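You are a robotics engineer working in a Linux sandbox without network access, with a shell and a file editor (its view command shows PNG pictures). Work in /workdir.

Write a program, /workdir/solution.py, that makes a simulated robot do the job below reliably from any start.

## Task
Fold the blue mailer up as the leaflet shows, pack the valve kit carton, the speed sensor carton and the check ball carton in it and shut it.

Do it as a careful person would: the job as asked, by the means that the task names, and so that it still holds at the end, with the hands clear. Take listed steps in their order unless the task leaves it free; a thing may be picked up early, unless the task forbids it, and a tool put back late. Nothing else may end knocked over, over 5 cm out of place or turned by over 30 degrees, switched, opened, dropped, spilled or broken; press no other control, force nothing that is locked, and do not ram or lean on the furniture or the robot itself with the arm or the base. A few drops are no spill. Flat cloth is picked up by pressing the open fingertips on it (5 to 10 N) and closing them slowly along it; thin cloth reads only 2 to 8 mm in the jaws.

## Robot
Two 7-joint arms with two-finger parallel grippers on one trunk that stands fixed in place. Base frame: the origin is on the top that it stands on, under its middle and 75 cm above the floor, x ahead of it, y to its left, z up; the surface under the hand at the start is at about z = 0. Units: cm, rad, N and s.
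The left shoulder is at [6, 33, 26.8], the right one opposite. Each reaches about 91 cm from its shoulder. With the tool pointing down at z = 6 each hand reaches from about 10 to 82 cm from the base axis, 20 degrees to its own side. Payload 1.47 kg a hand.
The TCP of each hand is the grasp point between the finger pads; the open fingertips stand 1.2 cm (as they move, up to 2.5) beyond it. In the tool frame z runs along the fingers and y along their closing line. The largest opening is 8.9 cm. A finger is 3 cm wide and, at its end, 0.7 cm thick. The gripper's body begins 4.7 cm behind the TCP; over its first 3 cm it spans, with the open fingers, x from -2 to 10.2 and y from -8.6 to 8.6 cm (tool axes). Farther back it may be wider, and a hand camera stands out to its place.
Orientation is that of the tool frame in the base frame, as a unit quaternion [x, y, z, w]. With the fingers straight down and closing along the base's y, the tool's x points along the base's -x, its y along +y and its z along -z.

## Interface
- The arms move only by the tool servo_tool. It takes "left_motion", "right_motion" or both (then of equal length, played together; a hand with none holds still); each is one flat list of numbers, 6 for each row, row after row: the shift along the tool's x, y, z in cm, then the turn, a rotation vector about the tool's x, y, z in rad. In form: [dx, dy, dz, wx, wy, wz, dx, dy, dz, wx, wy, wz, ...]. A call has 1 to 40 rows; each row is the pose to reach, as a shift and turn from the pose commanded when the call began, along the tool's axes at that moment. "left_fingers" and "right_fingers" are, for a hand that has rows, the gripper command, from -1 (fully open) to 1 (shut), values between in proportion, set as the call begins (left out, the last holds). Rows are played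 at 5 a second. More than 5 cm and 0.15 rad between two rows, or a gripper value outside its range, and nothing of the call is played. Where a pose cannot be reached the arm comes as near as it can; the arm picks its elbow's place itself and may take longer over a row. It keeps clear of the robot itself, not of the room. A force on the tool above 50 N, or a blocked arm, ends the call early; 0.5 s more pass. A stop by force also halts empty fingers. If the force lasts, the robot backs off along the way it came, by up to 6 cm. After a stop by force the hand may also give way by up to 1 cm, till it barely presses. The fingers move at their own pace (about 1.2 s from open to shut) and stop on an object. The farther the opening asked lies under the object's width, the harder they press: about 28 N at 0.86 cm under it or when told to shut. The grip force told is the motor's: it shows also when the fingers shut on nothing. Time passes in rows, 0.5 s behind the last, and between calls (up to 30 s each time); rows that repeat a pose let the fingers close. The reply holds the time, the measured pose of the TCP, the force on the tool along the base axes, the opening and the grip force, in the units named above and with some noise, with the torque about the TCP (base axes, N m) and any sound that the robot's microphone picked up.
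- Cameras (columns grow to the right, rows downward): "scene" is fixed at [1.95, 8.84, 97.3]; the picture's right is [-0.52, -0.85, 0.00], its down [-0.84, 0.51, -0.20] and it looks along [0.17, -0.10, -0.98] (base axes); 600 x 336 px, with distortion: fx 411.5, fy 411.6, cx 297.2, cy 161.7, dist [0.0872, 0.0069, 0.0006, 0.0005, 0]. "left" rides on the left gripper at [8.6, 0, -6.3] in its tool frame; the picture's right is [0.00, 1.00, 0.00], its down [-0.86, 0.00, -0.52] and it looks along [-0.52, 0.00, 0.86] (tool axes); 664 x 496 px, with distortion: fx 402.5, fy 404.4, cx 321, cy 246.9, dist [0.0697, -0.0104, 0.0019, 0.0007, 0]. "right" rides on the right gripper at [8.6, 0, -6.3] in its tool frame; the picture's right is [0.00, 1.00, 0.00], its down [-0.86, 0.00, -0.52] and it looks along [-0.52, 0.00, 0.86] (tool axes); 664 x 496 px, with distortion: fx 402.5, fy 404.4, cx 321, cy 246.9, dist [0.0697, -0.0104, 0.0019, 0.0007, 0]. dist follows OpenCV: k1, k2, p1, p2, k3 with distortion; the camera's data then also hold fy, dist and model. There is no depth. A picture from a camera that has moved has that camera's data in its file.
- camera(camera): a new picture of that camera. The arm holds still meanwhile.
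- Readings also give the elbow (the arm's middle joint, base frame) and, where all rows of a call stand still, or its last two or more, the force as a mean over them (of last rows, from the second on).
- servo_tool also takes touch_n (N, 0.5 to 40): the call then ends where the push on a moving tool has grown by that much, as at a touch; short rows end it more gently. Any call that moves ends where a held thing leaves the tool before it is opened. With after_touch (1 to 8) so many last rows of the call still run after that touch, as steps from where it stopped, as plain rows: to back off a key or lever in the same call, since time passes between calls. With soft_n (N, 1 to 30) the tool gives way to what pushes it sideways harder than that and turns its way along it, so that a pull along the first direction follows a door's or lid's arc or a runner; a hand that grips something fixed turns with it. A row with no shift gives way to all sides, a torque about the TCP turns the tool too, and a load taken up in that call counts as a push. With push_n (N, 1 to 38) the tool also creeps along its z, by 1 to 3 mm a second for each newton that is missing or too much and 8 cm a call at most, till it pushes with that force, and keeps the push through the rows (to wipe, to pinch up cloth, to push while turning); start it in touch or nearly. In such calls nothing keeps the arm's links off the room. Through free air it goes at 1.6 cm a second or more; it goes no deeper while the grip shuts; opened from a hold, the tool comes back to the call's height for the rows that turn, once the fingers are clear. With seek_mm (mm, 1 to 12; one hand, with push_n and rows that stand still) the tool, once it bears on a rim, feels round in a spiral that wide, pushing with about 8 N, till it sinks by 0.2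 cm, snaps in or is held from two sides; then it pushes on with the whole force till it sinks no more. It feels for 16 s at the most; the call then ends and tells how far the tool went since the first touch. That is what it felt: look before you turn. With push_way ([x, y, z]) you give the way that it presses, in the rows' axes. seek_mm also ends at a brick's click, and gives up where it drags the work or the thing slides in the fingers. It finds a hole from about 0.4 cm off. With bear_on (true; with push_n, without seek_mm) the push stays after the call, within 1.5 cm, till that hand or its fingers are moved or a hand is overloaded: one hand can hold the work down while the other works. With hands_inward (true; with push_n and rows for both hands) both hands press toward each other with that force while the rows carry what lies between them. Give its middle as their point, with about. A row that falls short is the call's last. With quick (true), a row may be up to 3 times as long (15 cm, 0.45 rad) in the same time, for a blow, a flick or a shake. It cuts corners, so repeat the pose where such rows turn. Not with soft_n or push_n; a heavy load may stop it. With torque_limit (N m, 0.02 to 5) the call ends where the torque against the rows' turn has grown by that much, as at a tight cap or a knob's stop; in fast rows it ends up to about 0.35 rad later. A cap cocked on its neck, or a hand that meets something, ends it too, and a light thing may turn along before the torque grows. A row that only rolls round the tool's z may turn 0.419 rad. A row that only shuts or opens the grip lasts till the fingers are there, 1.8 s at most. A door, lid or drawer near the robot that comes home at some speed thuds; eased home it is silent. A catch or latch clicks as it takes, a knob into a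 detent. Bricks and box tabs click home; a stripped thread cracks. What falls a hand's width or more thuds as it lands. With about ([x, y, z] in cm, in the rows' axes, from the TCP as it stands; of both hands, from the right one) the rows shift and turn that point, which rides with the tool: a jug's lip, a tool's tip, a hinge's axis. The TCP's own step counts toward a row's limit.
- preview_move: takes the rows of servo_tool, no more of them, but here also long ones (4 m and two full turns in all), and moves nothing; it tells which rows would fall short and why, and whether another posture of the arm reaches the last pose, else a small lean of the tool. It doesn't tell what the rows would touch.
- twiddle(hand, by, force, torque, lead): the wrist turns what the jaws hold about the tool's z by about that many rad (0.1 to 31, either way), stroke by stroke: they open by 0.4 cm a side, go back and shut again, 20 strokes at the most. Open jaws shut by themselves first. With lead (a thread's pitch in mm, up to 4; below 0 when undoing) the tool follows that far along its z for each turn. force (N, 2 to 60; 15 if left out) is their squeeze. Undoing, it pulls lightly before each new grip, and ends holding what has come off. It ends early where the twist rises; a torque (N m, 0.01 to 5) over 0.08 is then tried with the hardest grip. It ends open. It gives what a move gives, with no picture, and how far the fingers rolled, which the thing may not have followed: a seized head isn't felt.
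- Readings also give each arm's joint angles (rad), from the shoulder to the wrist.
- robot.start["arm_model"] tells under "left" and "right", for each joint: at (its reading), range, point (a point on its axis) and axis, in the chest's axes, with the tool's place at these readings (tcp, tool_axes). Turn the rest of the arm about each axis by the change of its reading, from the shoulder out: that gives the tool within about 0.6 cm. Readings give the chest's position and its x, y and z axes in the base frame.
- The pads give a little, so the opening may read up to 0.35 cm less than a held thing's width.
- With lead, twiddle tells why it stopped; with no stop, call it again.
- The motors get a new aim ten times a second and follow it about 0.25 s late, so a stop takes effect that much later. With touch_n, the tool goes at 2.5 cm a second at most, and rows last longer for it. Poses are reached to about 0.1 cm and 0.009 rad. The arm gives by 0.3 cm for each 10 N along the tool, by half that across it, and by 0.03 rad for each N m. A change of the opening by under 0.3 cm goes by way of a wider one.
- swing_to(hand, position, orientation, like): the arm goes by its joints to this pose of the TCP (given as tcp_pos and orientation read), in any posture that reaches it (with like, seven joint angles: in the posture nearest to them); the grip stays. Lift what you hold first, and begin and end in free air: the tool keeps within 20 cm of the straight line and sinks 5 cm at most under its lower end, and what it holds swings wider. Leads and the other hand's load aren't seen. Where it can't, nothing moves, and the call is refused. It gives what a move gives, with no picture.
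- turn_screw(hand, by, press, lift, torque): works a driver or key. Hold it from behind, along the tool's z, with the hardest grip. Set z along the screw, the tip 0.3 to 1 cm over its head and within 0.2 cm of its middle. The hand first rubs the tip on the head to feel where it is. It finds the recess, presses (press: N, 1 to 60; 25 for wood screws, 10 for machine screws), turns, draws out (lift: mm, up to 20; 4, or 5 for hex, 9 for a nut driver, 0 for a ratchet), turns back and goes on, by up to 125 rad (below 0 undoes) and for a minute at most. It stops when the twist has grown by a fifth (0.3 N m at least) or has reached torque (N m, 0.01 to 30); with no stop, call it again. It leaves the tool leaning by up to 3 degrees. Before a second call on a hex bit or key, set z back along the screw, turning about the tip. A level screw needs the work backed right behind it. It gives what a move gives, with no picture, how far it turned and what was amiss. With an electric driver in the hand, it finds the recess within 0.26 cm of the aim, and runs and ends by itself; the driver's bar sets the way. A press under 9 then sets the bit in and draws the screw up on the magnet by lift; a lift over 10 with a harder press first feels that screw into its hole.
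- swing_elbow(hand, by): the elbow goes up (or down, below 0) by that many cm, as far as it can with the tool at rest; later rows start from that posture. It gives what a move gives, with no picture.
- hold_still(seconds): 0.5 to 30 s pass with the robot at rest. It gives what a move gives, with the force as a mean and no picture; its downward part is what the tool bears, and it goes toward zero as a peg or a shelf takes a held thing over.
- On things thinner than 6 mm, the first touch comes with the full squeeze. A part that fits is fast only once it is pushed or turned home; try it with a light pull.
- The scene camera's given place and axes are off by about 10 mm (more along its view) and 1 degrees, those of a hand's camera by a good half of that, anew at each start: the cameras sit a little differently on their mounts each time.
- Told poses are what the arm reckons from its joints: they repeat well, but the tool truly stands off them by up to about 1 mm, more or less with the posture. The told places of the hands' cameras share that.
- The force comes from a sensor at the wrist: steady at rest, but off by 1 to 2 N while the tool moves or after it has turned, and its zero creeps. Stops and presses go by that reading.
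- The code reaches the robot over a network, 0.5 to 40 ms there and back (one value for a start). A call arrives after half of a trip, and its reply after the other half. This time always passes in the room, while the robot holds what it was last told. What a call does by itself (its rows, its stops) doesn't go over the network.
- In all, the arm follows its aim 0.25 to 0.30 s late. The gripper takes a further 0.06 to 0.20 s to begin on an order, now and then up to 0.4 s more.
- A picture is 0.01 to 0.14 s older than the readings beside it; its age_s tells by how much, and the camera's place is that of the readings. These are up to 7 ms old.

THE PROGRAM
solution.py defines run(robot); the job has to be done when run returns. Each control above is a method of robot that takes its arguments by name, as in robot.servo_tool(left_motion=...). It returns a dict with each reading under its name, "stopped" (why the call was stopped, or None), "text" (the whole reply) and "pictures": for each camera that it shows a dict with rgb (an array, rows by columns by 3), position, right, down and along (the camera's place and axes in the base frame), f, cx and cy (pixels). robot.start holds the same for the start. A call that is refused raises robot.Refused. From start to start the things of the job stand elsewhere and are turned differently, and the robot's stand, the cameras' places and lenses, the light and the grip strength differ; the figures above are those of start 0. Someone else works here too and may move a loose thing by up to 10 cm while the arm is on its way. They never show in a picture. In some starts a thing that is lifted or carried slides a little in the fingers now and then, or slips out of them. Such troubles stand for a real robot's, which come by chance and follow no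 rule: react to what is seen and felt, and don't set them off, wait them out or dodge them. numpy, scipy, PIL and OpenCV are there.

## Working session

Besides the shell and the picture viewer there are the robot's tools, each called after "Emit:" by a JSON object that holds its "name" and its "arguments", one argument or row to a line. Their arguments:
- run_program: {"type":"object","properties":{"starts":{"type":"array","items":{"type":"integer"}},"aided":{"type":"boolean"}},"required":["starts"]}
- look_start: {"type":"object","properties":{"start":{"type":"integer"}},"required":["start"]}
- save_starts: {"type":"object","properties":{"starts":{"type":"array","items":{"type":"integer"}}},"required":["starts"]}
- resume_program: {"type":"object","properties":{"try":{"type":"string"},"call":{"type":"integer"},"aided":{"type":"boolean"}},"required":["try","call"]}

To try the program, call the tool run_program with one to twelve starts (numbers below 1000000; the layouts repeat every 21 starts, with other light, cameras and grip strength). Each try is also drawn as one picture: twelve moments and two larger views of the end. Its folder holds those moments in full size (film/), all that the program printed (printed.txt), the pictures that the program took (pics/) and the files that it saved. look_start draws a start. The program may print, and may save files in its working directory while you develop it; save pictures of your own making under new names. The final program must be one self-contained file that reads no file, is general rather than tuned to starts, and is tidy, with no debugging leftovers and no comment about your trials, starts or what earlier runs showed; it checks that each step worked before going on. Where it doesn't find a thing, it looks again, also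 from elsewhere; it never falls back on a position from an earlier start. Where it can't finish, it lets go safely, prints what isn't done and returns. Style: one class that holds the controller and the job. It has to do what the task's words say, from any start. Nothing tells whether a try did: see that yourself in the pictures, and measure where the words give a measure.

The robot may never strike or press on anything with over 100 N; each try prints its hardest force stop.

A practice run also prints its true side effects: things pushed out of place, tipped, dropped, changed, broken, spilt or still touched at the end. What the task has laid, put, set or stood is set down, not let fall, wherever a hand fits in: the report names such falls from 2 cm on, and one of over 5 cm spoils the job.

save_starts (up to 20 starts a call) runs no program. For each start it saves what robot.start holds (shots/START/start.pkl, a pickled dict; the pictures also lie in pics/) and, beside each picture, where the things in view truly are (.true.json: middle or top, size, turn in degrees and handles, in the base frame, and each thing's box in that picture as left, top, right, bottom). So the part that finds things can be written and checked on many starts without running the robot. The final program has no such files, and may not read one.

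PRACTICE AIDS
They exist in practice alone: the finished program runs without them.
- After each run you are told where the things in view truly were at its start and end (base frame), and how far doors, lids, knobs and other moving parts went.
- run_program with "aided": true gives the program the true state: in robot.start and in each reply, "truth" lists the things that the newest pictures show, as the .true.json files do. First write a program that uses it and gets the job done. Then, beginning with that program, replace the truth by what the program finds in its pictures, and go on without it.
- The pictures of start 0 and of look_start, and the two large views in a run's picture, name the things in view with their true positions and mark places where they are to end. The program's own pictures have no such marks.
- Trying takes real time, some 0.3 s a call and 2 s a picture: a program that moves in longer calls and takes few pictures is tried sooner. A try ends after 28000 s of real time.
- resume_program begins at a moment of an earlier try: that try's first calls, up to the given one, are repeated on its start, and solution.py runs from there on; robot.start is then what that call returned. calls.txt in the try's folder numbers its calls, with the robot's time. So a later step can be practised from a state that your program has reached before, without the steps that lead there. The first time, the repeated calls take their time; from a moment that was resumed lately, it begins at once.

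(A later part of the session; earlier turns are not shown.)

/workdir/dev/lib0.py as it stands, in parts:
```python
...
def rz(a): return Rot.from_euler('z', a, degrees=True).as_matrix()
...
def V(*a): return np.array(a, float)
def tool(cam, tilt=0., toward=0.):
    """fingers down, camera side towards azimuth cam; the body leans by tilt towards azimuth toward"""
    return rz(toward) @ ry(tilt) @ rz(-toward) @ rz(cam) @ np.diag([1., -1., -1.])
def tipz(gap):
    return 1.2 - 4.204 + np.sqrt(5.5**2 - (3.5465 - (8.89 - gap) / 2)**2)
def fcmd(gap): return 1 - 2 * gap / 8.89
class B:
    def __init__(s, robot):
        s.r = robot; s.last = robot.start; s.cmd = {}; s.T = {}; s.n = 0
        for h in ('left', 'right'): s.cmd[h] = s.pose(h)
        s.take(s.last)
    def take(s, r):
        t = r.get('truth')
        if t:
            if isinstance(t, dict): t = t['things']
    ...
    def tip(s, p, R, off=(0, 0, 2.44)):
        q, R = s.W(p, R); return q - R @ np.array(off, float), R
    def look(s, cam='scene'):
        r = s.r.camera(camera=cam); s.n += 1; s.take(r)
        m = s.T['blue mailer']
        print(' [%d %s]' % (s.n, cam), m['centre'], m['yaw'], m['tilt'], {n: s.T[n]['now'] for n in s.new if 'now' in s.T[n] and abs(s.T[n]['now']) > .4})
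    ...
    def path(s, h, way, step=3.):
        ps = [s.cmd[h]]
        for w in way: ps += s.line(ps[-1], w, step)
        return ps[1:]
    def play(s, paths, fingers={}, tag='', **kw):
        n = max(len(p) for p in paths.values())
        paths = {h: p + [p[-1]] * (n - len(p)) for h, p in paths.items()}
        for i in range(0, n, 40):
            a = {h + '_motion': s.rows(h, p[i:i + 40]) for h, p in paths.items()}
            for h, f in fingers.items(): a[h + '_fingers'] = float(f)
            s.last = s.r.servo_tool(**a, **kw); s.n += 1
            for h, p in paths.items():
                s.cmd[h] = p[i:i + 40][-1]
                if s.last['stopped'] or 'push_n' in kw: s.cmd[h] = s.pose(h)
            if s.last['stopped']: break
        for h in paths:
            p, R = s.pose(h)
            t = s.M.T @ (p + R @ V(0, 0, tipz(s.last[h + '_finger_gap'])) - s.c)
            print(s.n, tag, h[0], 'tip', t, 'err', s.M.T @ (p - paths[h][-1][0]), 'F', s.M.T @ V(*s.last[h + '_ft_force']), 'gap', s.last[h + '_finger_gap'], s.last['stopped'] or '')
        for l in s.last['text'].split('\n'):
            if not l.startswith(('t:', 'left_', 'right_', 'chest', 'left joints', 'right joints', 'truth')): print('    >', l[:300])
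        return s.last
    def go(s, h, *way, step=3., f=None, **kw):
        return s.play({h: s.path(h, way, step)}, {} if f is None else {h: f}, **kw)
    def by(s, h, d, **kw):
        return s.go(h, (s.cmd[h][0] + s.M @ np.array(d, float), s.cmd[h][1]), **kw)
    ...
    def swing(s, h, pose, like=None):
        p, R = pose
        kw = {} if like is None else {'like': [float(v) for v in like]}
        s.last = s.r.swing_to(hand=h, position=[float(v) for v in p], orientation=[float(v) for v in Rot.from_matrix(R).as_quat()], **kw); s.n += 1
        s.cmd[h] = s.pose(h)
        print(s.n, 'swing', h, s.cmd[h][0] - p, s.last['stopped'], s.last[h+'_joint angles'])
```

Emit:
{"name": "run_program", "arguments": {
  "starts": [0],
  "aided": true
}}

```text
start 0: the program ran to its end; ended at 33 s after 22 calls; force stops 0; side effects: parts mailer lid is still touched; picture: runs/005_start0/film.png
truly, at the start (base frame, cm): blue mailer middle [13.0, -0.9, 0.2], turned -92.0 degrees; valve kit carton middle [23.6, 23.8, 0.9], turned -110.0 degrees; blue mailer inside top [13.4, -0.9, 0.3], turned -92.0 degrees; speed sensor carton middle [32.5, -20.9, 0.9], turned 63.0 degrees; check ball carton middle [23.1, -22.9, 0.8], turned 168.0 degrees; leaflet middle [51.6, 3.6, 13.3], turned -95.0 degrees; blue mailer left lid wing middle [30.3, 9.1, 0.2], turned to 0.0 degrees (shut 90.0, open 0.0); blue mailer tuck flap middle [38.0, -1.7, 0.2], turned to 0.0 degrees (shut 90.0, open 0.0); blue mailer lid middle [29.9, -1.4, 0.2], turned to 0.0 degrees (shut 90.0, open 0.0); blue mailer left back ear middle [21.8, 10.2, 0.2], turned to -0.0 degrees (shut 90.0, open 0.0); blue mailer back wall middle [21.6, -1.2, 0.2], turned to -0.0 degrees (shut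 90.0, open 0.0); blue mailer right lid wing middle [29.6, -11.9, 0.2], turned to 0.0 degrees (shut 90.0, open 0.0); blue mailer right back ear middle [21.0, -12.5, 0.2], turned to -0.0 degrees (shut 90.0, open 0.0); blue mailer left outer wall middle [13.4, 11.6, 0.2], turned to 0.0 degrees (shut 90.0, open 0.0); blue mailer left wall top middle [13.5, 15.1, 0.2], turned to -0.0 degrees (shut 90.0, open 0.0); blue mailer left inner wall middle [13.6, 18.5, 0.2], turned to -0.0 degrees (shut 90.0, open 0.0)
truly, at the end (base frame, cm): blue mailer middle [13.0, -0.9, 0.2], turned -92.0 degrees; valve kit carton middle [23.6, 23.8, 0.9], turned -110.0 degrees; blue mailer inside top [13.4, -0.9, 0.3], turned -92.0 degrees; blue mailer lid middle [30.0, -1.4, 0.2], turned to 0.0 degrees (shut 90.0, open 0.0); blue mailer tuck flap middle [38.0, -1.6, 0.2], turned to 0.0 degrees (shut 90.0, open 0.0); blue mailer left lid wing middle [30.3, 9.1, 0.2], turned to 0.5 degrees (shut 90.0, open 0.0); blue mailer back wall middle [21.6, -1.1, 0.2], turned to -0.0 degrees (shut 90.0, open 0.0); blue mailer right lid wing middle [29.6, -11.9, 0.2], turned to 0.0 degrees (shut 90.0, open 0.0); blue mailer left back ear middle [21.8, 10.3, 0.2], turned to 0.0 degrees (shut 90.0, open 0.0); blue mailer right back ear middle [21.1, -12.5, 0.2], turned to 0.0 degrees (shut 90.0, open 0.0); blue mailer left wall top middle [13.5, 15.1, 0.2], turned to -0.0 degrees (shut 90.0, open 0.0); blue mailer left inner wall middle [13.6, 18.6, 0.2], turned to -0.0 degrees (shut 90.0, open 0.0); blue mailer left outer wall middle [13.4, 11.6, 0.2], turned to -0.0 degrees (shut 90.0, open 0.0); blue mailer right outer wall middle [12.6, -13.3, 0.2], turned to 0.0 degrees (shut 90.0, open 0.0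); leaflet middle [51.6, 3.6, 13.3], turned -95.0 degrees; blue mailer right wall top middle [12.5, -16.8, 0.2], turned to -0.0 degrees (shut 90.0, open 0.0)
truly, parts that move: blue mailer left lid wing turns from 90 (shut) to 0 (open) degrees: 0 at the start, 0 to 0.5 on the way, 0.5 at the end; blue mailer tuck flap turns from 90 (shut) to 0 (open) degrees: 0 at the start, 0 to 0 on the way, 0 at the end; blue mailer lid turns from 90 (shut) to 0 (open) degrees: 0 at the start, 0 to 0 on the way, 0 at the end; blue mailer left back ear turns from 90 (shut) to 0 (open) degrees: -0 at the start, -0 to -0 on the way, 0 at the end; blue mailer back wall turns from 90 (shut) to 0 (open) degrees: -0 at the start, -0 to -0 on the way, -0 at the end; blue mailer right lid wing turns from 90 (shut) to 0 (open) degrees: 0 at the start, 0 to 0 on the way, 0 at the end; blue mailer right back ear turns from 90 (shut) to 0 (open) degrees: -0 at the start, -0 to -0 on the way, 0 at the end; blue mailer left outer wall turns from 90 (shut) to 0 (open) degrees: 0 at the start, 0 to 0 on the way, -0 at the end
-0.03] None [0.314, -0.759, 0.084, 2.522, 0.061, 1.377, 0.367]
4 swing right [-0.01 -0.02 -0.02] None [0.312, -0.757, 0.089, 2.52, 0.059, 1.381, 0.367]
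5  r tip [17.06  0.11  2.12] err [0.06 0.11 0.1 ] F [ 0.21 -0.19 -0.7 ] gap 0.0 
6  r tip [17.07  0.07  0.53] err [0.06 0.07 1.51] F [0.5  0.02 0.9 ] gap 0.0 stopped in row 7 (right hand): the force on the tool changed by as much as was asked; the commanded pose now lies on the row's line, as far along as the tool got
    > stopped in row 7 (right hand): the force on the tool changed by as much as was asked; the commanded pose now lies on the row's line, as far along as the tool got
7  r tip [17.04  0.11  0.4 ] err [-0.02  0.03 -0.13] F [-2.89 -3.1  12.5 ] gap 0.0 
8  l tip [17.95 15.93  1.52] err [-0.03 -0.07  0.  ] F [ 0.01 -0.2   1.1 ] gap 0.0 
[-0.138, -0.124, 0.81, 2.791, 0.215, 0.45, 2.007]
9  l tip [18.02 15.96  0.02] err [ 0.02 -0.04  1.5 ] F [ 0.21 -0.29  0.1 ] gap 0.0 stopped in row 7 (left hand): the force on the tool changed by as much as was asked; the commanded pose now lies on the row's line, as far along as the tool got
    > stopped in row 7 (left hand): the force on the tool changed by as much as was asked; the commanded pose now lies on the row's line, as far along as the tool got
10  l tip [18.   15.96  0.11] err [-0.02 -0.   -0.01] F [-0.1 -0.1 -0.1] gap 0.0 
11  l tip [17.95 15.18  0.1 ] err [-0.06  1.22 -0.02] F [ 0.18  0.71 -0.1 ] gap 0.0 stopped in row 6 (left hand): the force on the tool changed by as much as was asked; the commanded pose now lies on the row's line, as far along as the tool got
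    > stopped in row 6 (left hand): the force on the tool changed by as much as was asked; the commanded pose now lies on the row's line, as far along as the tool got
 [12 scene] [13.0, -0.9, 0.2] -92.0 0 {}
13  l tip [18.03 14.98  1.51] err [0.08 0.01 0.04] F [-0.   0.1 -0.2] gap 0.0 
 [14 scene] [13.0, -0.9, 0.2] -92.0 0 {'left lid wing': 0.5}
15  l tip [17.99 14.43  2.74] err [ 0.04 -0.01 -0.01] F [ 0.   0.  -0.3] gap 0.0 
 [16 scene] [13.0, -0.9, 0.2] -92.0 0 {'left lid wing': 0.5}
17  l tip [18.   13.59  3.84] err [ 0.05 -0.01 -0.01] F [-0.01  0.2  -0.4 ] gap 0.0 
 [18 scene] [13.0, -0.9, 0.2] -92.0 0 {'left lid wing': 0.5}
 [19 right] [13.0, -0.9, 0.2] -92.0 0 {'left lid wing': 0.5}
 [20 left] [13.0, -0.9, 0.2] -92.0 0 {'left lid wing': 0.5}
21  l tip [17.97 16.6   3.84] err [ 0.01  0.01 -0.01] F [ 0.09  0.2  -0.1 ] gap 0.0 
 [22 scene] [13.0, -0.9, 0.2] -92.0 0 {'left lid wing': 0.5}
```

```bash
cd /workdir; cat > dev/m.py <<'EOF'
import sys,glob,os,numpy as np
from PIL import Image, ImageDraw
# usage: m.py run cols scale idx...   (idx into the pictures the program took, sorted; negative from end; 'all')
run=sorted(glob.glob('runs/%s*'%sys.argv[1]))[-1] if sys.argv[1]!='-' else sorted(glob.glob('runs/*'))[-1]
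cols=int(sys.argv[2]); sc=float(sys.argv[3])
fs=sorted(f for f in glob.glob(run+'/pics/*.png') if not os.path.basename(f).startswith('000'))
sel=[]
for a in sys.argv[4:]:
    if a=='all': sel+=fs
    elif a in('left','right','scene'): sel+=[f for f in fs if a in f]
    elif a=='hand': sel+=[f for f in fs if 'scene' not in f]
    elif ':' in a:
        i,j=a.split(':'); sel+=fs[int(i) if i else None:int(j) if j else None]
    else: sel.append(fs[int(a)])
ims=[Image.open(f).convert('RGB') for f in sel]
W=int(max(i.width for i in ims)*sc);H=int(max(i.height for i in ims)*sc)
out=Image.new('RGB',(W*cols,H*((len(ims)+cols-1)//cols)))
for k,(f,i) in enumerate(zip(sel,ims)):
    i=i.resize((int(i.width*sc),int(i.height*sc)),Image.LANCZOS)
    ImageDraw.Draw(i).text((3,3),'%d %s'%(fs.index(f),os.path.basename(f)[:-4]),fill=(255,255,0))
    out.paste(i,(W*(k%cols),H*(k//cols)))
out.save('tmp/m.png'); print(run,len(fs),out.size)
EOF
python3 dev/m.py - 3 .8 -4 -3 -2
```

```text
runs/005_start0 7 (1593, 396)
```

View /workdir/tmp/m.png

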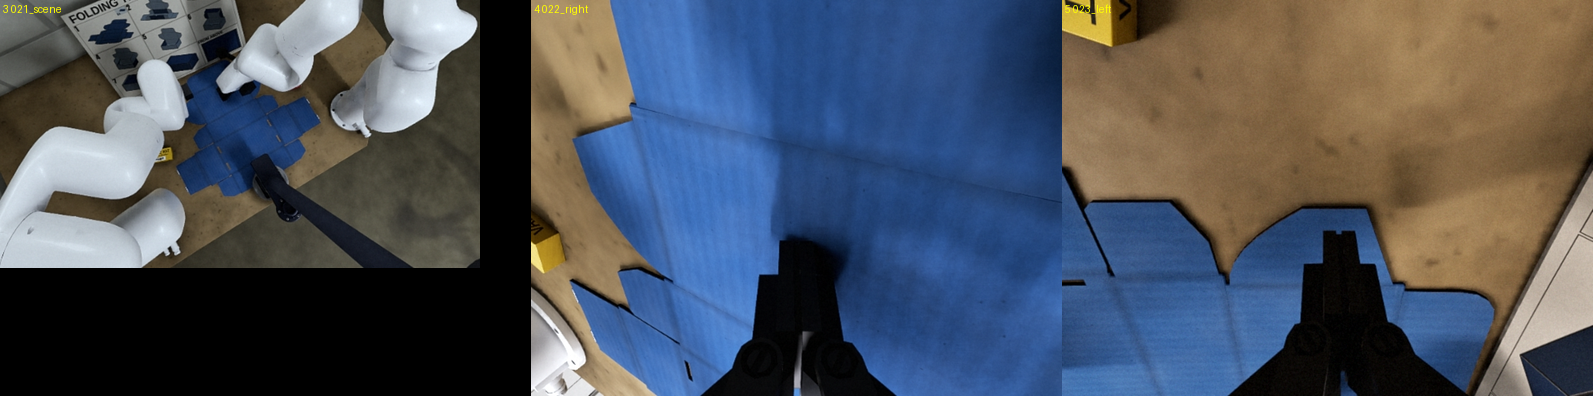

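```bash
cd /workdir; python3 - <<'EOF'
s=open('dev/lib0.py').read()
s=s.replace("s.last['stopped'] or '')","(s.last['stopped'] or '')[:70].replace('the force on the tool changed by as much as','TOUCH'))").replace("('t:', 'left_',","('stopped', 't:', 'left_',")
s=s.replace("class B:","""_log = open('log.txt', 'w')
_print = print
def print(*a): _print(*a, file=_log, flush=True)
class B:""")
open('dev/lib0.py','w').write(s)
EOF
cat dev/lib0.py > solution.py; cat >> solution.py <<'EOF'
def run(robot):
    b = B(robot); b.look()
    p0 = b.cmd['left'][0].copy(); R0 = b.cmd['left'][1]
    L = 5.4
    for pre in (.1, .2, .35):
        arc = lambda a: (p0 + b.M @ V(0, L * (np.cos(np.radians(a)) - 1) - pre, L * np.sin(np.radians(a))), R0)
        b.play({'left': [arc(0)] * 3}, tag='pre')
        b.play({'left': [arc(a) for a in np.arange(2, 16, 2)]})
        b.look()
        if b.T['left lid wing']['now'] > 5: break
        b.by('left', [0, 1.5, 0]); b.go('left', (p0 + b.M @ V(0, 1, 0), R0)); b.go('left', (p0, R0), step=.3)
    for a0 in (15, 30):
        b.play({'left': [arc(a) for a in np.arange(a0 + 3, a0 + 16, 3)]})
        b.look()
    b.look('left')
    b.by('left', [0, 3, 0]); b.look()
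    for v in (11, 10, 9, 8, 7):
        b.go('left', b.tip([18, 15, 3], tool(90)), b.tip([18, v + 1.5, 3], tool(90)), step=1); b.look()
        b.go('left', b.tip([18, 15, 3], tool(90)), step=1); b.look()
    b.look('right')
    robot.hold_still(seconds=20); b.look()
EOF
```

```text
(no output)
```

Emit:
{"name": "resume_program", "arguments": {
  "try": "runs/005_start0",
  "call": 11,
  "aided": true
}}

```text
start 0: the program ran to its end; ended at 72 s after 34 calls; force stops 0; side effects: parts mailer lid is still touched; picture: runs/006_start0/film.png
truly, at the start (base frame, cm): blue mailer middle [13.0, -0.9, 0.2], turned -92.0 degrees; valve kit carton middle [23.6, 23.8, 0.9], turned -110.0 degrees; blue mailer inside top [13.4, -0.9, 0.3], turned -92.0 degrees; speed sensor carton middle [32.5, -20.9, 0.9], turned 63.0 degrees; check ball carton middle [23.1, -22.9, 0.8], turned 168.0 degrees; leaflet middle [51.6, 3.6, 13.3], turned -95.0 degrees; blue mailer left lid wing middle [30.3, 9.1, 0.2], turned to 0.0 degrees (shut 90.0, open 0.0); blue mailer tuck flap middle [38.0, -1.7, 0.2], turned to 0.0 degrees (shut 90.0, open 0.0); blue mailer lid middle [29.9, -1.4, 0.2], turned to 0.0 degrees (shut 90.0, open 0.0); blue mailer left back ear middle [21.8, 10.2, 0.2], turned to -0.0 degrees (shut 90.0, open 0.0); blue mailer back wall middle [21.6, -1.2, 0.2], turned to -0.0 degrees (shut 90.0, open 0.0); blue mailer right lid wing middle [29.6, -11.9, 0.2], turned to 0.0 degrees (shut 90.0, open 0.0); blue mailer right back ear middle [21.0, -12.5, 0.2], turned to -0.0 degrees (shut 90.0, open 0.0); blue mailer left outer wall middle [13.4, 11.6, 0.2], turned to 0.0 degrees (shut 90.0, open 0.0); blue mailer left wall top middle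 [13.5, 15.1, 0.2], turned to -0.0 degrees (shut 90.0, open 0.0); blue mailer left inner wall middle [13.6, 18.5, 0.2], turned to -0.0 degrees (shut 90.0, open 0.0)
truly, at the end (base frame, cm): blue mailer middle [13.0, -0.8, 0.2], turned -92.0 degrees; valve kit carton middle [23.6, 23.8, 0.9], turned -110.0 degrees; blue mailer inside top [13.4, -0.9, 0.3], turned -92.0 degrees; check ball carton middle [23.1, -22.9, 0.8], turned 168.0 degrees; blue mailer lid middle [30.0, -1.4, 0.2], turned to 0.0 degrees (shut 90.0, open 0.0); blue mailer left lid wing middle [30.3, 9.1, 0.2], turned to 0.0 degrees (shut 90.0, open 0.0); blue mailer tuck flap middle [38.0, -1.6, 0.2], turned to 0.0 degrees (shut 90.0, open 0.0); blue mailer back wall middle [21.6, -1.1, 0.2], turned to -0.0 degrees (shut 90.0, open 0.0); blue mailer right lid wing middle [29.7, -11.9, 0.2], turned to 0.1 degrees (shut 90.0, open 0.0); blue mailer left back ear middle [21.8, 10.3, 0.2], turned to 0.0 degrees (shut 90.0, open 0.0); blue mailer right back ear middle [21.1, -12.5, 0.2], turned to 0.0 degrees (shut 90.0, open 0.0); blue mailer left wall top middle [13.5, 15.1, 0.2], turned to 0.0 degrees (shut 90.0, open 0.0); blue mailer left outer wall middle [13.4, 11.6, 0.2], turned to -0.0 degrees (shut 90.0, open 0.0); blue mailer left inner wall middle [13.6, 18.6, 0.2], turned to 0.0 degrees (shut 90.0, open 0.0); blue mailer right outer wall middle [12.6, -13.3, 0.2], turned to 0.0 degrees (shut 90.0, open 0.0); leaflet middle [51.6, 3.6, 13.3], turned -95.0 degrees
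truly, parts that move: blue mailer left lid wing turns from 90 (shut) to 0 (open) degrees: 0 at the start, 0 to 12.1 on the way, 0 at the end; blue mailer tuck flap turns from 90 (shut) to 0 (open) degrees: 0 at the start, 0 to 0 on the way, 0 at the end; blue mailer lid turns from 90 (shut) to 0 (open) degrees: 0 at the start, 0 to 0 on the way, 0 at the end; blue mailer left back ear turns from 90 (shut) to 0 (open) degrees: -0 at the start, -0 to -0 on the way, 0 at the end; blue mailer back wall turns from 90 (shut) to 0 (open) degrees: -0 at the start, -0 to -0 on the way, -0 at the end; blue mailer right lid wing turns from 90 (shut) to 0 (open) degrees: 0 at the start, 0 to 0.1 on the way, 0.1 at the end; blue mailer right back ear turns from 90 (shut) to 0 (open) degrees: -0 at the start, -0 to -0 on the way, 0 at the end; blue mailer left outer wall turns from 90 (shut) to 0 (open) degrees: 0 at the start, 0 to 0 on the way, -0 at the end
```

```bash
cd /workdir; cat > dev/l <<'EOF'
#!/bin/bash
d=$(ls -d /workdir/runs/* | tail -1); echo $d; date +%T; cat $d/log.txt | ${1:-cat}
EOF
chmod +x dev/l; dev/l
```

```text
/workdir/runs/006_start0
06:21:58
 [1 scene] [13.0, -0.9, 0.2] -92.0 0 {}
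2 pre l tip [17.94 15.17  0.1 ] err [0.   0.09 0.  ] F [-0.02  3.3   0.7 ] gap 0.0 
3  l tip [17.95 15.    1.41] err [0.01 0.09 0.  ] F [-0.3   2.79 -1.  ] gap 0.0 
 [4 scene] [13.0, -0.9, 0.2] -92.0 0 {'left lid wing': 12.1}
5  l tip [18.   14.34  2.79] err [ 0.06 -0.   -0.01] F [-0.01  0.2  -0.3 ] gap 0.0 
 [6 scene] [13.0, -0.9, 0.2] -92.0 0 {}
7  l tip [17.96 13.52  3.93] err [0.02 0.03 0.01] F [ 0.1 -0.1 -0.2] gap 0.0 
 [8 scene] [13.0, -0.9, 0.2] -92.0 0 {}
 [9 left] [13.0, -0.9, 0.2] -92.0 0 {}
10  l tip [17.97 16.45  3.97] err [ 0.02 -0.03  0.05] F [ 0.  -0.1 -0.1] gap 0.0 
 [11 scene] [13.0, -0.9, 0.2] -92.0 0 {}
12  l tip [18.1  12.47  3.04] err [ 0.11 -0.03  0.02] F [0.19 0.21 0.1 ] gap 0.0 
 [13 scene] [13.0, -0.9, 0.2] -92.0 0 {}
14  l tip [18.06 15.    3.05] err [ 0.07 -0.    0.03] F [0.1 0.  0.1] gap 0.0 
 [15 scene] [13.0, -0.9, 0.2] -92.0 0 {}
16  l tip [18.03 11.53  3.01] err [ 0.04  0.03 -0.01] F [-0.01  0.4  -0.3 ] gap 0.0 
 [17 scene] [13.0, -0.9, 0.2] -92.0 0 {}
18  l tip [18.03 15.    3.06] err [ 0.04 -0.    0.04] F [0.2  0.11 0.  ] gap 0.0 
 [19 scene] [13.0, -0.9, 0.2] -92.0 0 {}
20  l tip [18.02 10.5   3.03] err [ 0.02 -0.    0.01] F [-0.51  0.38 -0.5 ] gap 0.0 
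 [21 scene] [13.0, -0.9, 0.2] -92.0 0 {}
22  l tip [18.06 14.98  3.02] err [ 0.07 -0.02  0.  ] F [ 0.1  0.  -0.1] gap 0.0 
 [23 scene] [13.0, -0.9, 0.2] -92.0 0 {}
24  l tip [18.04  9.49  3.08] err [ 0.05 -0.01  0.06] F [-0.3   0.09 -0.3 ] gap 0.0 
 [25 scene] [13.0, -0.8, 0.2] -92.0 0 {}
26  l tip [18.07 14.99  3.04] err [ 0.08 -0.01  0.02] F [-0.2  -0.01  0.1 ] gap 0.0 
 [27 scene] [13.0, -0.8, 0.2] -92.0 0 {}
28  l tip [18.08  8.52  3.05] err [0.08 0.02 0.03] F [-0.22  0.49 -0.1 ] gap 0.0 
 [29 scene] [13.0, -0.8, 0.2] -92.0 0 {}
30  l tip [18.09 15.02  3.02] err [0.1  0.02 0.  ] F [0.09 0.3  0.  ] gap 0.0 
 [31 scene] [13.0, -0.8, 0.2] -92.0 0 {}
 [32 right] [13.0, -0.8, 0.2] -92.0 0 {}
 [33 scene] [13.0, -0.8, 0.2] -92.0 0 {}
```

```bash
cd /workdir; cat dev/lib0.py > solution.py; cat >> solution.py <<'EOF'
def run(robot):
    b = B(robot); b.look()
    p0 = b.cmd['left'][0].copy(); R0 = b.cmd['left'][1]
    L = 5.4
    for pre in (.2,):
        arc = lambda a: (p0 + b.M @ V(0, L * (np.cos(np.radians(a)) - 1) - pre - .3 * np.sin(np.radians(a)), L * np.sin(np.radians(a)) * .9), R0)
        b.play({'left': [arc(0)] * 3}, tag='pre')
    for a0 in (0, 15, 30, 45):
        b.play({'left': [arc(a) for a in np.arange(a0 + 3, a0 + 16, 3)]})
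        b.look()
    b.look('left')
    b.by('left', [0, 3, -2]); b.look()
    for v in (11, 10, 9, 8, 7, 6, 5):
        b.go('left', b.tip([18, 15, 2.2], tool(90)), b.tip([18, v + 1.5, 2.2], tool(90)), step=1); b.look()
        b.go('left', b.tip([18, 15, 2.2], tool(90)), step=1); b.look()
    b.look('right')
    robot.hold_still(seconds=20); b.look()
EOF
```

```text
(no output)
```

Emit:
{"name": "resume_program", "arguments": {
  "try": "runs/005_start0",
  "call": 11,
  "aided": true
}}

```text
start 0: the program ran to its end; ended at 83 s after 44 calls; force stops 0; side effects: parts mailer lid is still touched; picture: runs/007_start0/film.png
truly, at the start (base frame, cm): blue mailer middle [13.0, -0.9, 0.2], turned -92.0 degrees; valve kit carton middle [23.6, 23.8, 0.9], turned -110.0 degrees; blue mailer inside top [13.4, -0.9, 0.3], turned -92.0 degrees; speed sensor carton middle [32.5, -20.9, 0.9], turned 63.0 degrees; check ball carton middle [23.1, -22.9, 0.8], turned 168.0 degrees; leaflet middle [51.6, 3.6, 13.3], turned -95.0 degrees; blue mailer left lid wing middle [30.3, 9.1, 0.2], turned to 0.0 degrees (shut 90.0, open 0.0); blue mailer tuck flap middle [38.0, -1.7, 0.2], turned to 0.0 degrees (shut 90.0, open 0.0); blue mailer lid middle [29.9, -1.4, 0.2], turned to 0.0 degrees (shut 90.0, open 0.0); blue mailer left back ear middle [21.8, 10.2, 0.2], turned to -0.0 degrees (shut 90.0, open 0.0); blue mailer back wall middle [21.6, -1.2, 0.2], turned to -0.0 degrees (shut 90.0, open 0.0); blue mailer right lid wing middle [29.6, -11.9, 0.2], turned to 0.0 degrees (shut 90.0, open 0.0); blue mailer right back ear middle [21.0, -12.5, 0.2], turned to -0.0 degrees (shut 90.0, open 0.0); blue mailer left outer wall middle [13.4, 11.6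, 0.2], turned to 0.0 degrees (shut 90.0, open 0.0); blue mailer left wall top middle [13.5, 15.1, 0.2], turned to -0.0 degrees (shut 90.0, open 0.0); blue mailer left inner wall middle [13.6, 18.5, 0.2], turned to -0.0 degrees (shut 90.0, open 0.0)
truly, at the end (base frame, cm): blue mailer middle [13.1, -1.0, 0.2], turned -92.0 degrees; valve kit carton middle [23.6, 23.8, 0.9], turned -110.0 degrees; blue mailer inside top [13.5, -1.0, 0.3], turned -92.0 degrees; check ball carton middle [23.1, -22.9, 0.8], turned 168.0 degrees; blue mailer lid middle [30.0, -1.7, 0.2], turned to 0.0 degrees (shut 90.0, open 0.0); blue mailer left lid wing middle [30.4, 7.1, 2.4], turned to 75.0 degrees (shut 90.0, open 0.0); blue mailer tuck flap middle [38.0, -2.0, 0.2], turned to 0.2 degrees (shut 90.0, open 0.0); blue mailer back wall middle [21.7, -1.3, 0.2], turned to -0.0 degrees (shut 90.0, open 0.0); blue mailer right lid wing middle [29.6, -12.2, 0.2], turned to 0.2 degrees (shut 90.0, open 0.0); blue mailer left back ear middle [21.9, 10.0, 0.2], turned to 0.1 degrees (shut 90.0, open 0.0); blue mailer right back ear middle [21.1, -12.7, 0.2], turned to 0.1 degrees (shut 90.0, open 0.0); blue mailer left wall top middle [13.7, 15.0, 0.2], turned to -0.0 degrees (shut 90.0, open 0.0); blue mailer left outer wall middle [13.6, 11.5, 0.2], turned to 0.0 degrees (shut 90.0, open 0.0); blue mailer left inner wall middle [13.8, 18.4, 0.2], turned to -0.0 degrees (shut 90.0, open 0.0); blue mailer right outer wall middle [12.6, -13.5, 0.2], turned to 0.0 degrees (shut 90.0, open 0.0); leaflet middle [51.6, 3.6, 13.3], turned -95.0 degrees
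truly, parts that move: blue mailer left lid wing turns from 90 (shut) to 0 (open) degrees: 0 at the start, 0 to 148.4 on the way, 75 at the end; blue mailer tuck flap turns from 90 (shut) to 0 (open) degrees: 0 at the start, 0 to 0.2 on the way, 0.2 at the end; blue mailer lid turns from 90 (shut) to 0 (open) degrees: 0 at the start, 0 to 0 on the way, 0 at the end; blue mailer left back ear turns from 90 (shut) to 0 (open) degrees: -0 at the start, -0 to 0.1 on the way, 0.1 at the end; blue mailer back wall turns from 90 (shut) to 0 (open) degrees: -0 at the start, -0.1 to -0 on the way, -0 at the end; blue mailer right lid wing turns from 90 (shut) to 0 (open) degrees: 0 at the start, 0 to 0.2 on the way, 0.2 at the end; blue mailer right back ear turns from 90 (shut) to 0 (open) degrees: -0 at the start, -0 to 0.1 on the way, 0.1 at the end; blue mailer left outer wall turns from 90 (shut) to 0 (open) degrees: 0 at the start, 0 to 0 on the way, 0 at the end
```

```bash
cd /workdir; dev/l
```

```text
/workdir/runs/007_start0
06:24:18
 [1 scene] [13.0, -0.9, 0.2] -92.0 0 {}
2 pre l tip [17.96 15.17  0.09] err [ 0.02  0.19 -0.01] F [0.18 3.31 0.  ] gap 0.0 
3  l tip [17.95 15.01  1.28] err [ 0.01  0.29 -0.08] F [ 0.55  7.22 -0.3 ] gap 0.0 
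 [4 scene] [13.0, -0.9, 0.2] -92.0 0 {'left lid wing': 12.7}
5  l tip [17.95 14.55  2.51] err [ 0.    0.43 -0.02] F [ 0.45 10.02  2.3 ] gap 0.0 
 [6 scene] [13.0, -0.9, 0.2] -92.0 0 {'left lid wing': 26.6}
7  l tip [18.04 13.61  3.78] err [0.1  0.42 0.24] F [-0.91 11.68  8.2 ] gap 0.0 
 [8 scene] [13.1, -0.9, 0.2] -92.0 0 {'left lid wing': 43.2}
9  l tip [17.94 12.28  4.8 ] err [0.09 0.27 0.49] F [-5.51 11.61 17.5 ] gap 0.0 
 [10 scene] [13.1, -0.9, 0.2] -92.0 0 {'left lid wing': 61.0}
 [11 left] [13.1, -0.9, 0.2] -92.0 0 {'left lid wing': 61.0}
12  l tip [17.91 15.    2.37] err [0.06 0.   0.06] F [0.19 0.21 0.  ] gap 0.0 
 [13 scene] [13.1, -0.9, 0.2] -92.0 0 {'left lid wing': 27.9}
14  l tip [18.06 12.59  2.23] err [0.05 0.09 0.01] F [-0.58  2.18  0.6 ] gap 0.0 
 [15 scene] [13.1, -1.0, 0.2] -92.0 0 {'left lid wing': 56.9}
16  l tip [18.07 14.95  2.25] err [ 0.06 -0.05  0.03] F [ 0.1 -0.1 -0.2] gap 0.0 
 [17 scene] [13.1, -1.0, 0.2] -92.0 0 {'left lid wing': 28.3}
18  l tip [18.04 11.53  2.22] err [ 0.03  0.03 -0.  ] F [0.04 1.8  0.2 ] gap 0.0 
 [19 scene] [13.1, -1.0, 0.2] -92.0 0 {'left lid wing': 70.5}
20  l tip [18.07 14.95  2.24] err [ 0.06 -0.05  0.02] F [ 0.09  0.2  -0.1 ] gap 0.0 
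 [21 scene] [13.1, -1.0, 0.2] -92.0 0 {'left lid wing': 32.9}
22  l tip [18.06 10.47  2.27] err [ 0.06 -0.03  0.05] F [0.45 1.32 0.1 ] gap 0.0 
 [23 scene] [13.1, -1.0, 0.2] -92.0 0 {'left lid wing': 82.1}
24  l tip [18.08 15.01  2.23] err [0.08 0.01 0.01] F [ 0.2  -0.09 -0.1 ] gap 0.0 
 [25 scene] [13.1, -1.0, 0.2] -92.0 0 {'left lid wing': 38.9}
26  l tip [18.07  9.61  2.21] err [ 0.07  0.11 -0.01] F [-0.32  3.39  0.7 ] gap 0.0 
 [27 scene] [13.1, -1.0, 0.2] -92.0 0 {'left lid wing': 93.8}
28  l tip [18.11 14.99  2.23] err [ 0.11 -0.01  0.01] F [ 0.1 -0.1 -0.1] gap 0.0 
 [29 scene] [13.1, -1.0, 0.2] -92.0 0 {'left lid wing': 45.2}
30  l tip [18.04  8.67  2.16] err [ 0.04  0.15 -0.06] F [-0.41  3.29  0.  ] gap 0.0 
 [31 scene] [13.1, -1.0, 0.2] -92.0 0 {'left lid wing': 119.3}
32  l tip [18.06 14.97  2.22] err [ 0.05 -0.03 -0.  ] F [-0.11  0.4  -0.4 ] gap 0.0 
 [33 scene] [13.1, -1.0, 0.2] -92.0 0 {'left lid wing': 58.8}
34  l tip [18.12  7.59  2.28] err [0.12 0.09 0.06] F [-0.37  2.09  0.8 ] gap 0.0 
 [35 scene] [13.1, -1.0, 0.2] -92.0 0 {'left lid wing': 136.8}
36  l tip [18.03 15.01  2.26] err [0.03 0.01 0.04] F [ 0.  -0.1 -0.2] gap 0.0 
 [37 scene] [13.1, -1.0, 0.2] -92.0 0 {'left lid wing': 68.7}
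38  l tip [18.13  6.52  2.24] err [0.12 0.02 0.02] F [0.14 1.61 0.8 ] gap 0.0 
 [39 scene] [13.1, -1.0, 0.2] -92.0 0 {'left lid wing': 148.4}
40  l tip [18.04 14.94  2.23] err [ 0.03 -0.06  0.01] F [-0.09 -0.2  -0.1 ] gap 0.0 
 [41 scene] [13.1, -1.0, 0.2] -92.0 0 {'left lid wing': 75.0}
 [42 right] [13.1, -1.0, 0.2] -92.0 0 {'left lid wing': 75.0}
 [43 scene] [13.1, -1.0, 0.2] -92.0 0 {'left lid wing': 75.0}
```

```bash
cd /workdir
cat > dev/top.py <<'EOF'
import json,pickle,numpy as np,cv2
from PIL import Image
def proj(c,P):
    d=P-c['position']; x=d@c['right']/(d@c['along']); y=d@c['down']/(d@c['along'])
    k1,k2,p1,p2,k3=c['dist']; r=x*x+y*y; g=1+k1*r+k2*r*r
    return np.stack([c['f']*(x*g+2*p1*x*y+p2*(r+2*x*x))+c['cx'],c['fy']*(y*g+p1*(r+2*y*y)+2*p2*x*y)+c['cy']],-1)
ims=[]
S=2.6
X,Y=np.meshgrid(np.arange(68,-14,-1/S),np.arange(76,-76,-1/S),indexing='ij')
for i in range(21):
    s=pickle.load(open(f'shots/{i}/start.pkl','rb')); c=s['pictures']['scene']
    uv=proj(c,np.stack([X,Y,0*X],-1)).astype(np.float32)
    im=cv2.remap(c['rgb'],uv[...,0],uv[...,1],cv2.INTER_LINEAR)
    px=lambda x,y:(int((76-y)*S),int((68-x)*S))
    cv2.rectangle(im,px(10,26),px(38,-26),(0,255,0),1)
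    cv2.putText(im,str(i),(3,14),0,.5,(255,255,0),1)
    ims.append(im)
    for t in json.load(open(f'shots/{i}/pics/000_scene.true.json'))['things']:
        if t['name']=='leaflet':
            a=np.radians(t['yaw']+90); n=np.array([np.cos(a),np.sin(a)]); d=n@t['centre'][:2]-9.65
            print(i,'front x at y=-10,0,10',[round((d-n[1]*y)/n[0],1) for y in(-10,0,10)],'yspan',round(t['centre'][1]-21-9.65*n[1]),round(t['centre'][1]+21-9.65*n[1]))
ims+= [0*ims[0]]*3
Image.fromarray(np.vstack([np.hstack(ims[j:j+4]) for j in range(0,24,4)])).save('tmp/m.png')
EOF
python3 dev/top.py
```

```text
0 front x at y=-10,0,10 [np.float64(40.7), np.float64(41.6), np.float64(42.5)] yspan -17 25
1 front x at y=-10,0,10 [np.float64(40.8), np.float64(41.1), np.float64(41.5)] yspan -3 39
2 front x at y=-10,0,10 [np.float64(42.5), np.float64(41.8), np.float64(41.1)] yspan -13 29
3 front x at y=-10,0,10 [np.float64(40.3), np.float64(40.8), np.float64(41.3)] yspan -27 15
4 front x at y=-10,0,10 [np.float64(41.4), np.float64(41.6), np.float64(41.7)] yspan 1 43
5 front x at y=-10,0,10 [np.float64(44.0), np.float64(42.7), np.float64(41.5)] yspan -6 36
6 front x at y=-10,0,10 [np.float64(39.6), np.float64(40.3), np.float64(41.0)] yspan 5 47
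7 front x at y=-10,0,10 [np.float64(38.6), np.float64(39.5), np.float64(40.4)] yspan 0 42
8 front x at y=-10,0,10 [np.float64(40.2), np.float64(41.3), np.float64(42.3)] yspan -33 9
9 front x at y=-10,0,10 [np.float64(41.6), np.float64(42.3), np.float64(43.0)] yspan -28 14
10 front x at y=-10,0,10 [np.float64(41.6), np.float64(40.8), np.float64(39.9)] yspan -17 25
11 front x at y=-10,0,10 [np.float64(43.3), np.float64(43.1), np.float64(43.0)] yspan -16 26
12 front x at y=-10,0,10 [np.float64(40.9), np.float64(41.6), np.float64(42.3)] yspan -31 11
13 front x at y=-10,0,10 [np.float64(40.4), np.float64(40.2), np.float64(40.0)] yspan -2 40
14 front x at y=-10,0,10 [np.float64(41.1), np.float64(41.4), np.float64(41.8)] yspan -11 31
15 front x at y=-10,0,10 [np.float64(42.8), np.float64(42.1), np.float64(41.4)] yspan -4 38
16 front x at y=-10,0,10 [np.float64(42.0), np.float64(42.4), np.float64(42.7)] yspan -9 33
17 front x at y=-10,0,10 [np.float64(40.8), np.float64(40.8), np.float64(40.8)] yspan -2 40
18 front x at y=-10,0,10 [np.float64(40.6), np.float64(41.0), np.float64(41.3)] yspan -2 40
19 front x at y=-10,0,10 [np.float64(44.1), np.float64(43.3), np.float64(42.4)] yspan 0 42
20 front x at y=-10,0,10 [np.float64(44.2), np.float64(43.0), np.float64(41.7)] yspan -5 37
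```

View /workdir/tmp/m.png

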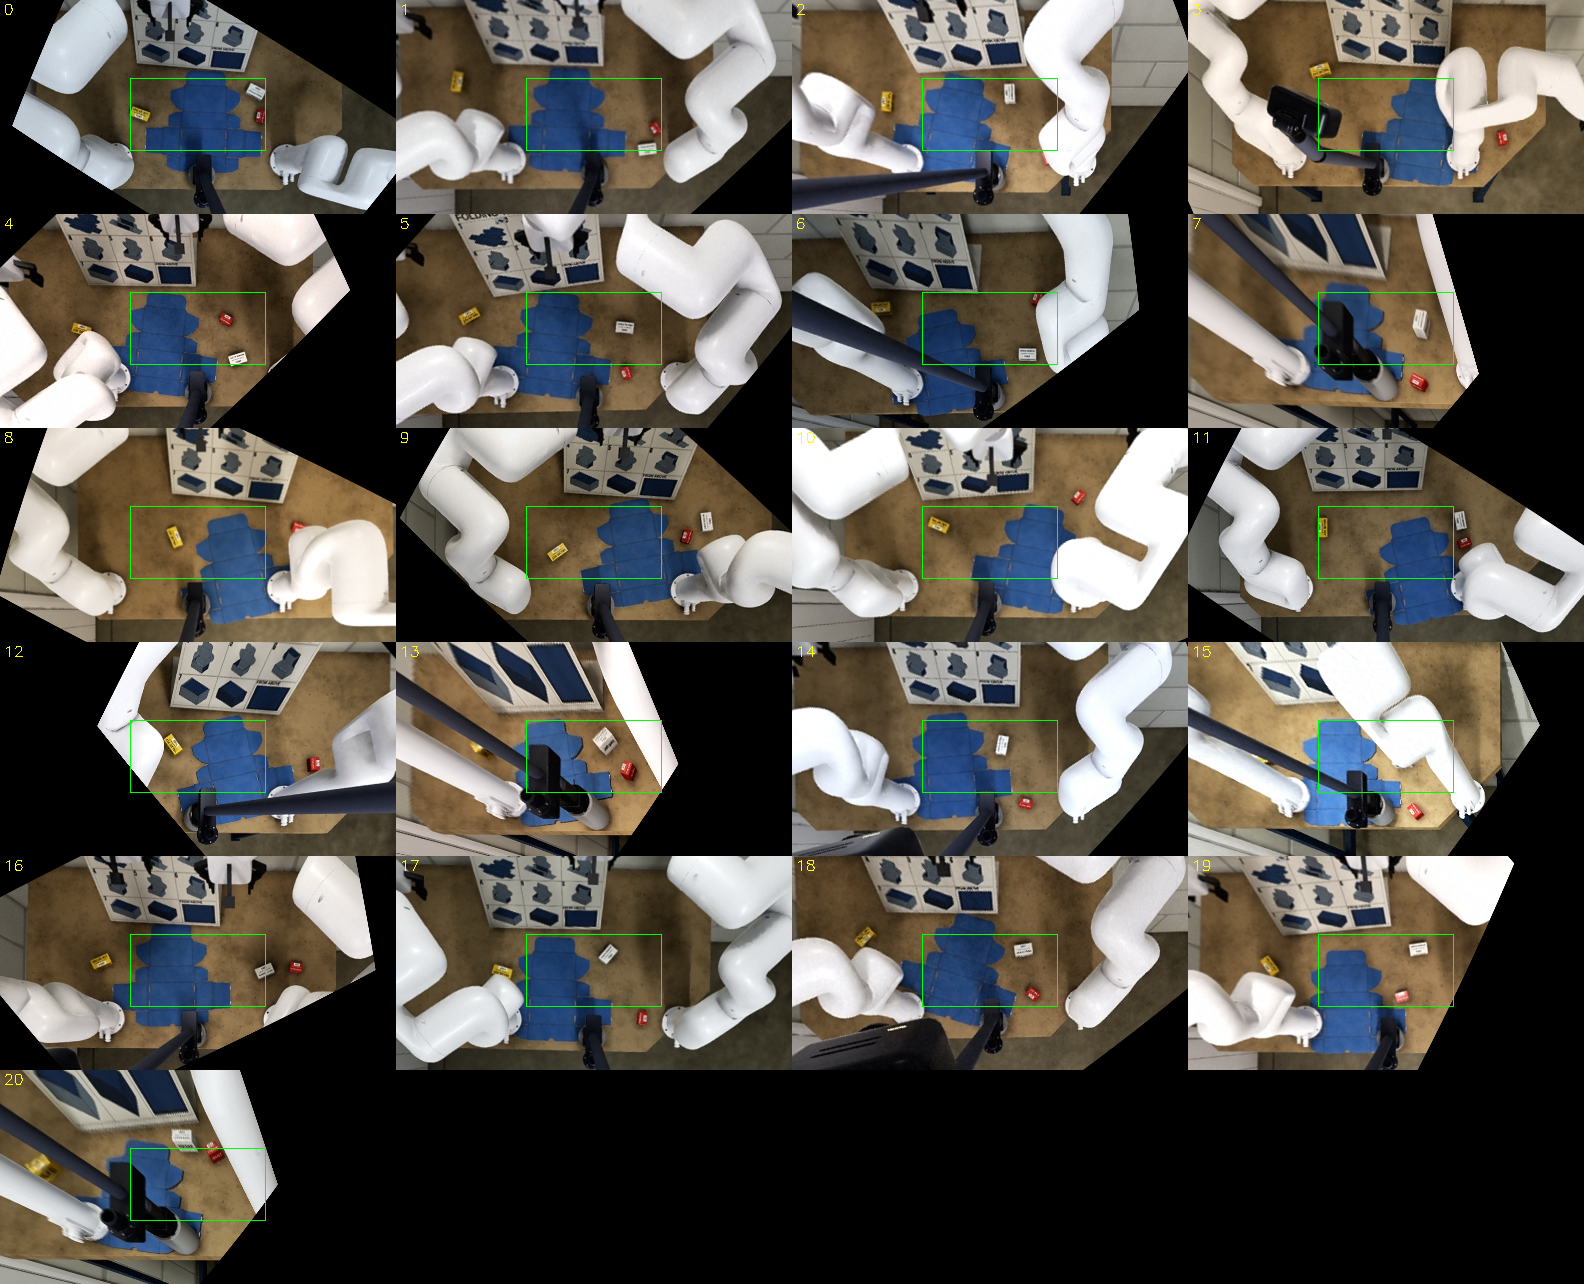

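```bash
cd /workdir; cat >> dev/lib0.py <<'EOF'
    def press(s, h, n, **kw):
        return s.play({h: [s.cmd[h]] * 8}, push_n=n, bear_on=True, push_way=[float(v) for v in s.cmd[h][1].T @ V(0, 0, -1)], tag='press', **kw)
    def fine(s):
        P = {'left lid wing': (16.78, 8.2), 'tuck flap': (22.16, 0), 'lid': (11.7, 0), 'back wall': (5.4, 0), 'right lid wing': (16.78, -8.2), 'left outer wall': (0, 9.3), 'right outer wall': (0, -9.3), 'front wall': (-5.4, 0),
             'left back ear': (8.62, 9), 'right back ear': (8.62, -9), 'left inner wall': (0, 16.32), 'right inner wall': (0, -16.32)}
        a = [(0, 0)]; q = [s.T['blue mailer']['centre'][:2]]
        for n in s.new:
            if n in P and abs(s.T[n]['pivot'][2] - .2) < .11 and np.linalg.norm(s.W([*P[n], 0])[:2] - s.T[n]['pivot'][:2]) < .5: a.append(P[n]); q.append(s.T[n]['pivot'][:2])
        a = np.array(a) @ [1, 1j]; q = np.array(q) @ [1, 1j]
        if len(a) > 3:
            z = np.vdot(a - a.mean(), q - q.mean()); z /= abs(z); c = q.mean() - z * a.mean()
            s.c = V(c.real, c.imag, 0); s.yaw = np.degrees(np.angle(z)); s.M = rz(s.yaw)
    def home(s):
        s.go('left', (V(30, 22, 30), s.cmd['left'][1]), f=1)
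        s.go('right', (V(30, -22, 30), s.cmd['right'][1]), f=1)
        s.swing('left', (V(30, 22, 28), tool(0)), like=[0.5, -0.5, 0, 2.3, 0, 1.3, 0])
        s.swing('right', (V(30, -22, 28), tool(0)), like=[0.5, -0.5, 0, 2.3, 0, 1.3, 0])
EOF
sed -i "s/r = s.r.camera(camera=cam); s.n += 1; s.take(r)/r = s.r.camera(camera=cam); s.n += 1; s.take(r); s.fine()/" dev/lib0.py
cat dev/lib0.py > solution.py; cat >> solution.py <<'EOF'
def run(robot):
    b = B(robot); b.fine(); b.home()
    o = (0, 0, 1.2)
    Rh = tool(-90)
    b.go('right', b.tip([14, -4, 12], Rh, o), b.tip([14, -4, 1.2], Rh, o), f=-1)
    b.by('right', [0, 0, -2], touch_n=3, step=.3)
    b.press('right', 8)
    b.look()
    c0, M0 = b.c, b.M
    p, R = b.cmd['right']
    q = V(9, 3, 0) + M0.T @ (p - c0)
    b.go('right', (q, M0.T @ R), step=.5, push_n=8)
    b.look()
    b.press('right', 15)
    Rl = tool(90)
    b.go('left', b.tip([28, 6, 20], Rl), b.tip([29.3, 3, 1.2], Rl), f=1)
    b.by('left', [0, 0, -2], touch_n=3, step=.3)
    b.by('left', [0, 0, .05])
    b.by('left', [-2, 0, 0], touch_n=3, step=.2)
    b.look()
    p0 = b.cmd['left'][0].copy(); R0 = b.cmd['left'][1]
    L = 5.6; pre = .2
    arc = lambda a: (p0 + b.M @ V(L * (np.cos(np.radians(a)) - 1) - pre - .1 * np.sin(np.radians(a)), 0, L * np.sin(np.radians(a)) * .9), R0)
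    b.play({'left': [arc(0)] * 3}, tag='pre')
    for a0 in (0, 15):
        b.play({'left': [arc(a) for a in np.arange(a0 + 3, a0 + 16, 3)]})
        b.look()
    b.look('left')
EOF
```

```text
(no output)
```

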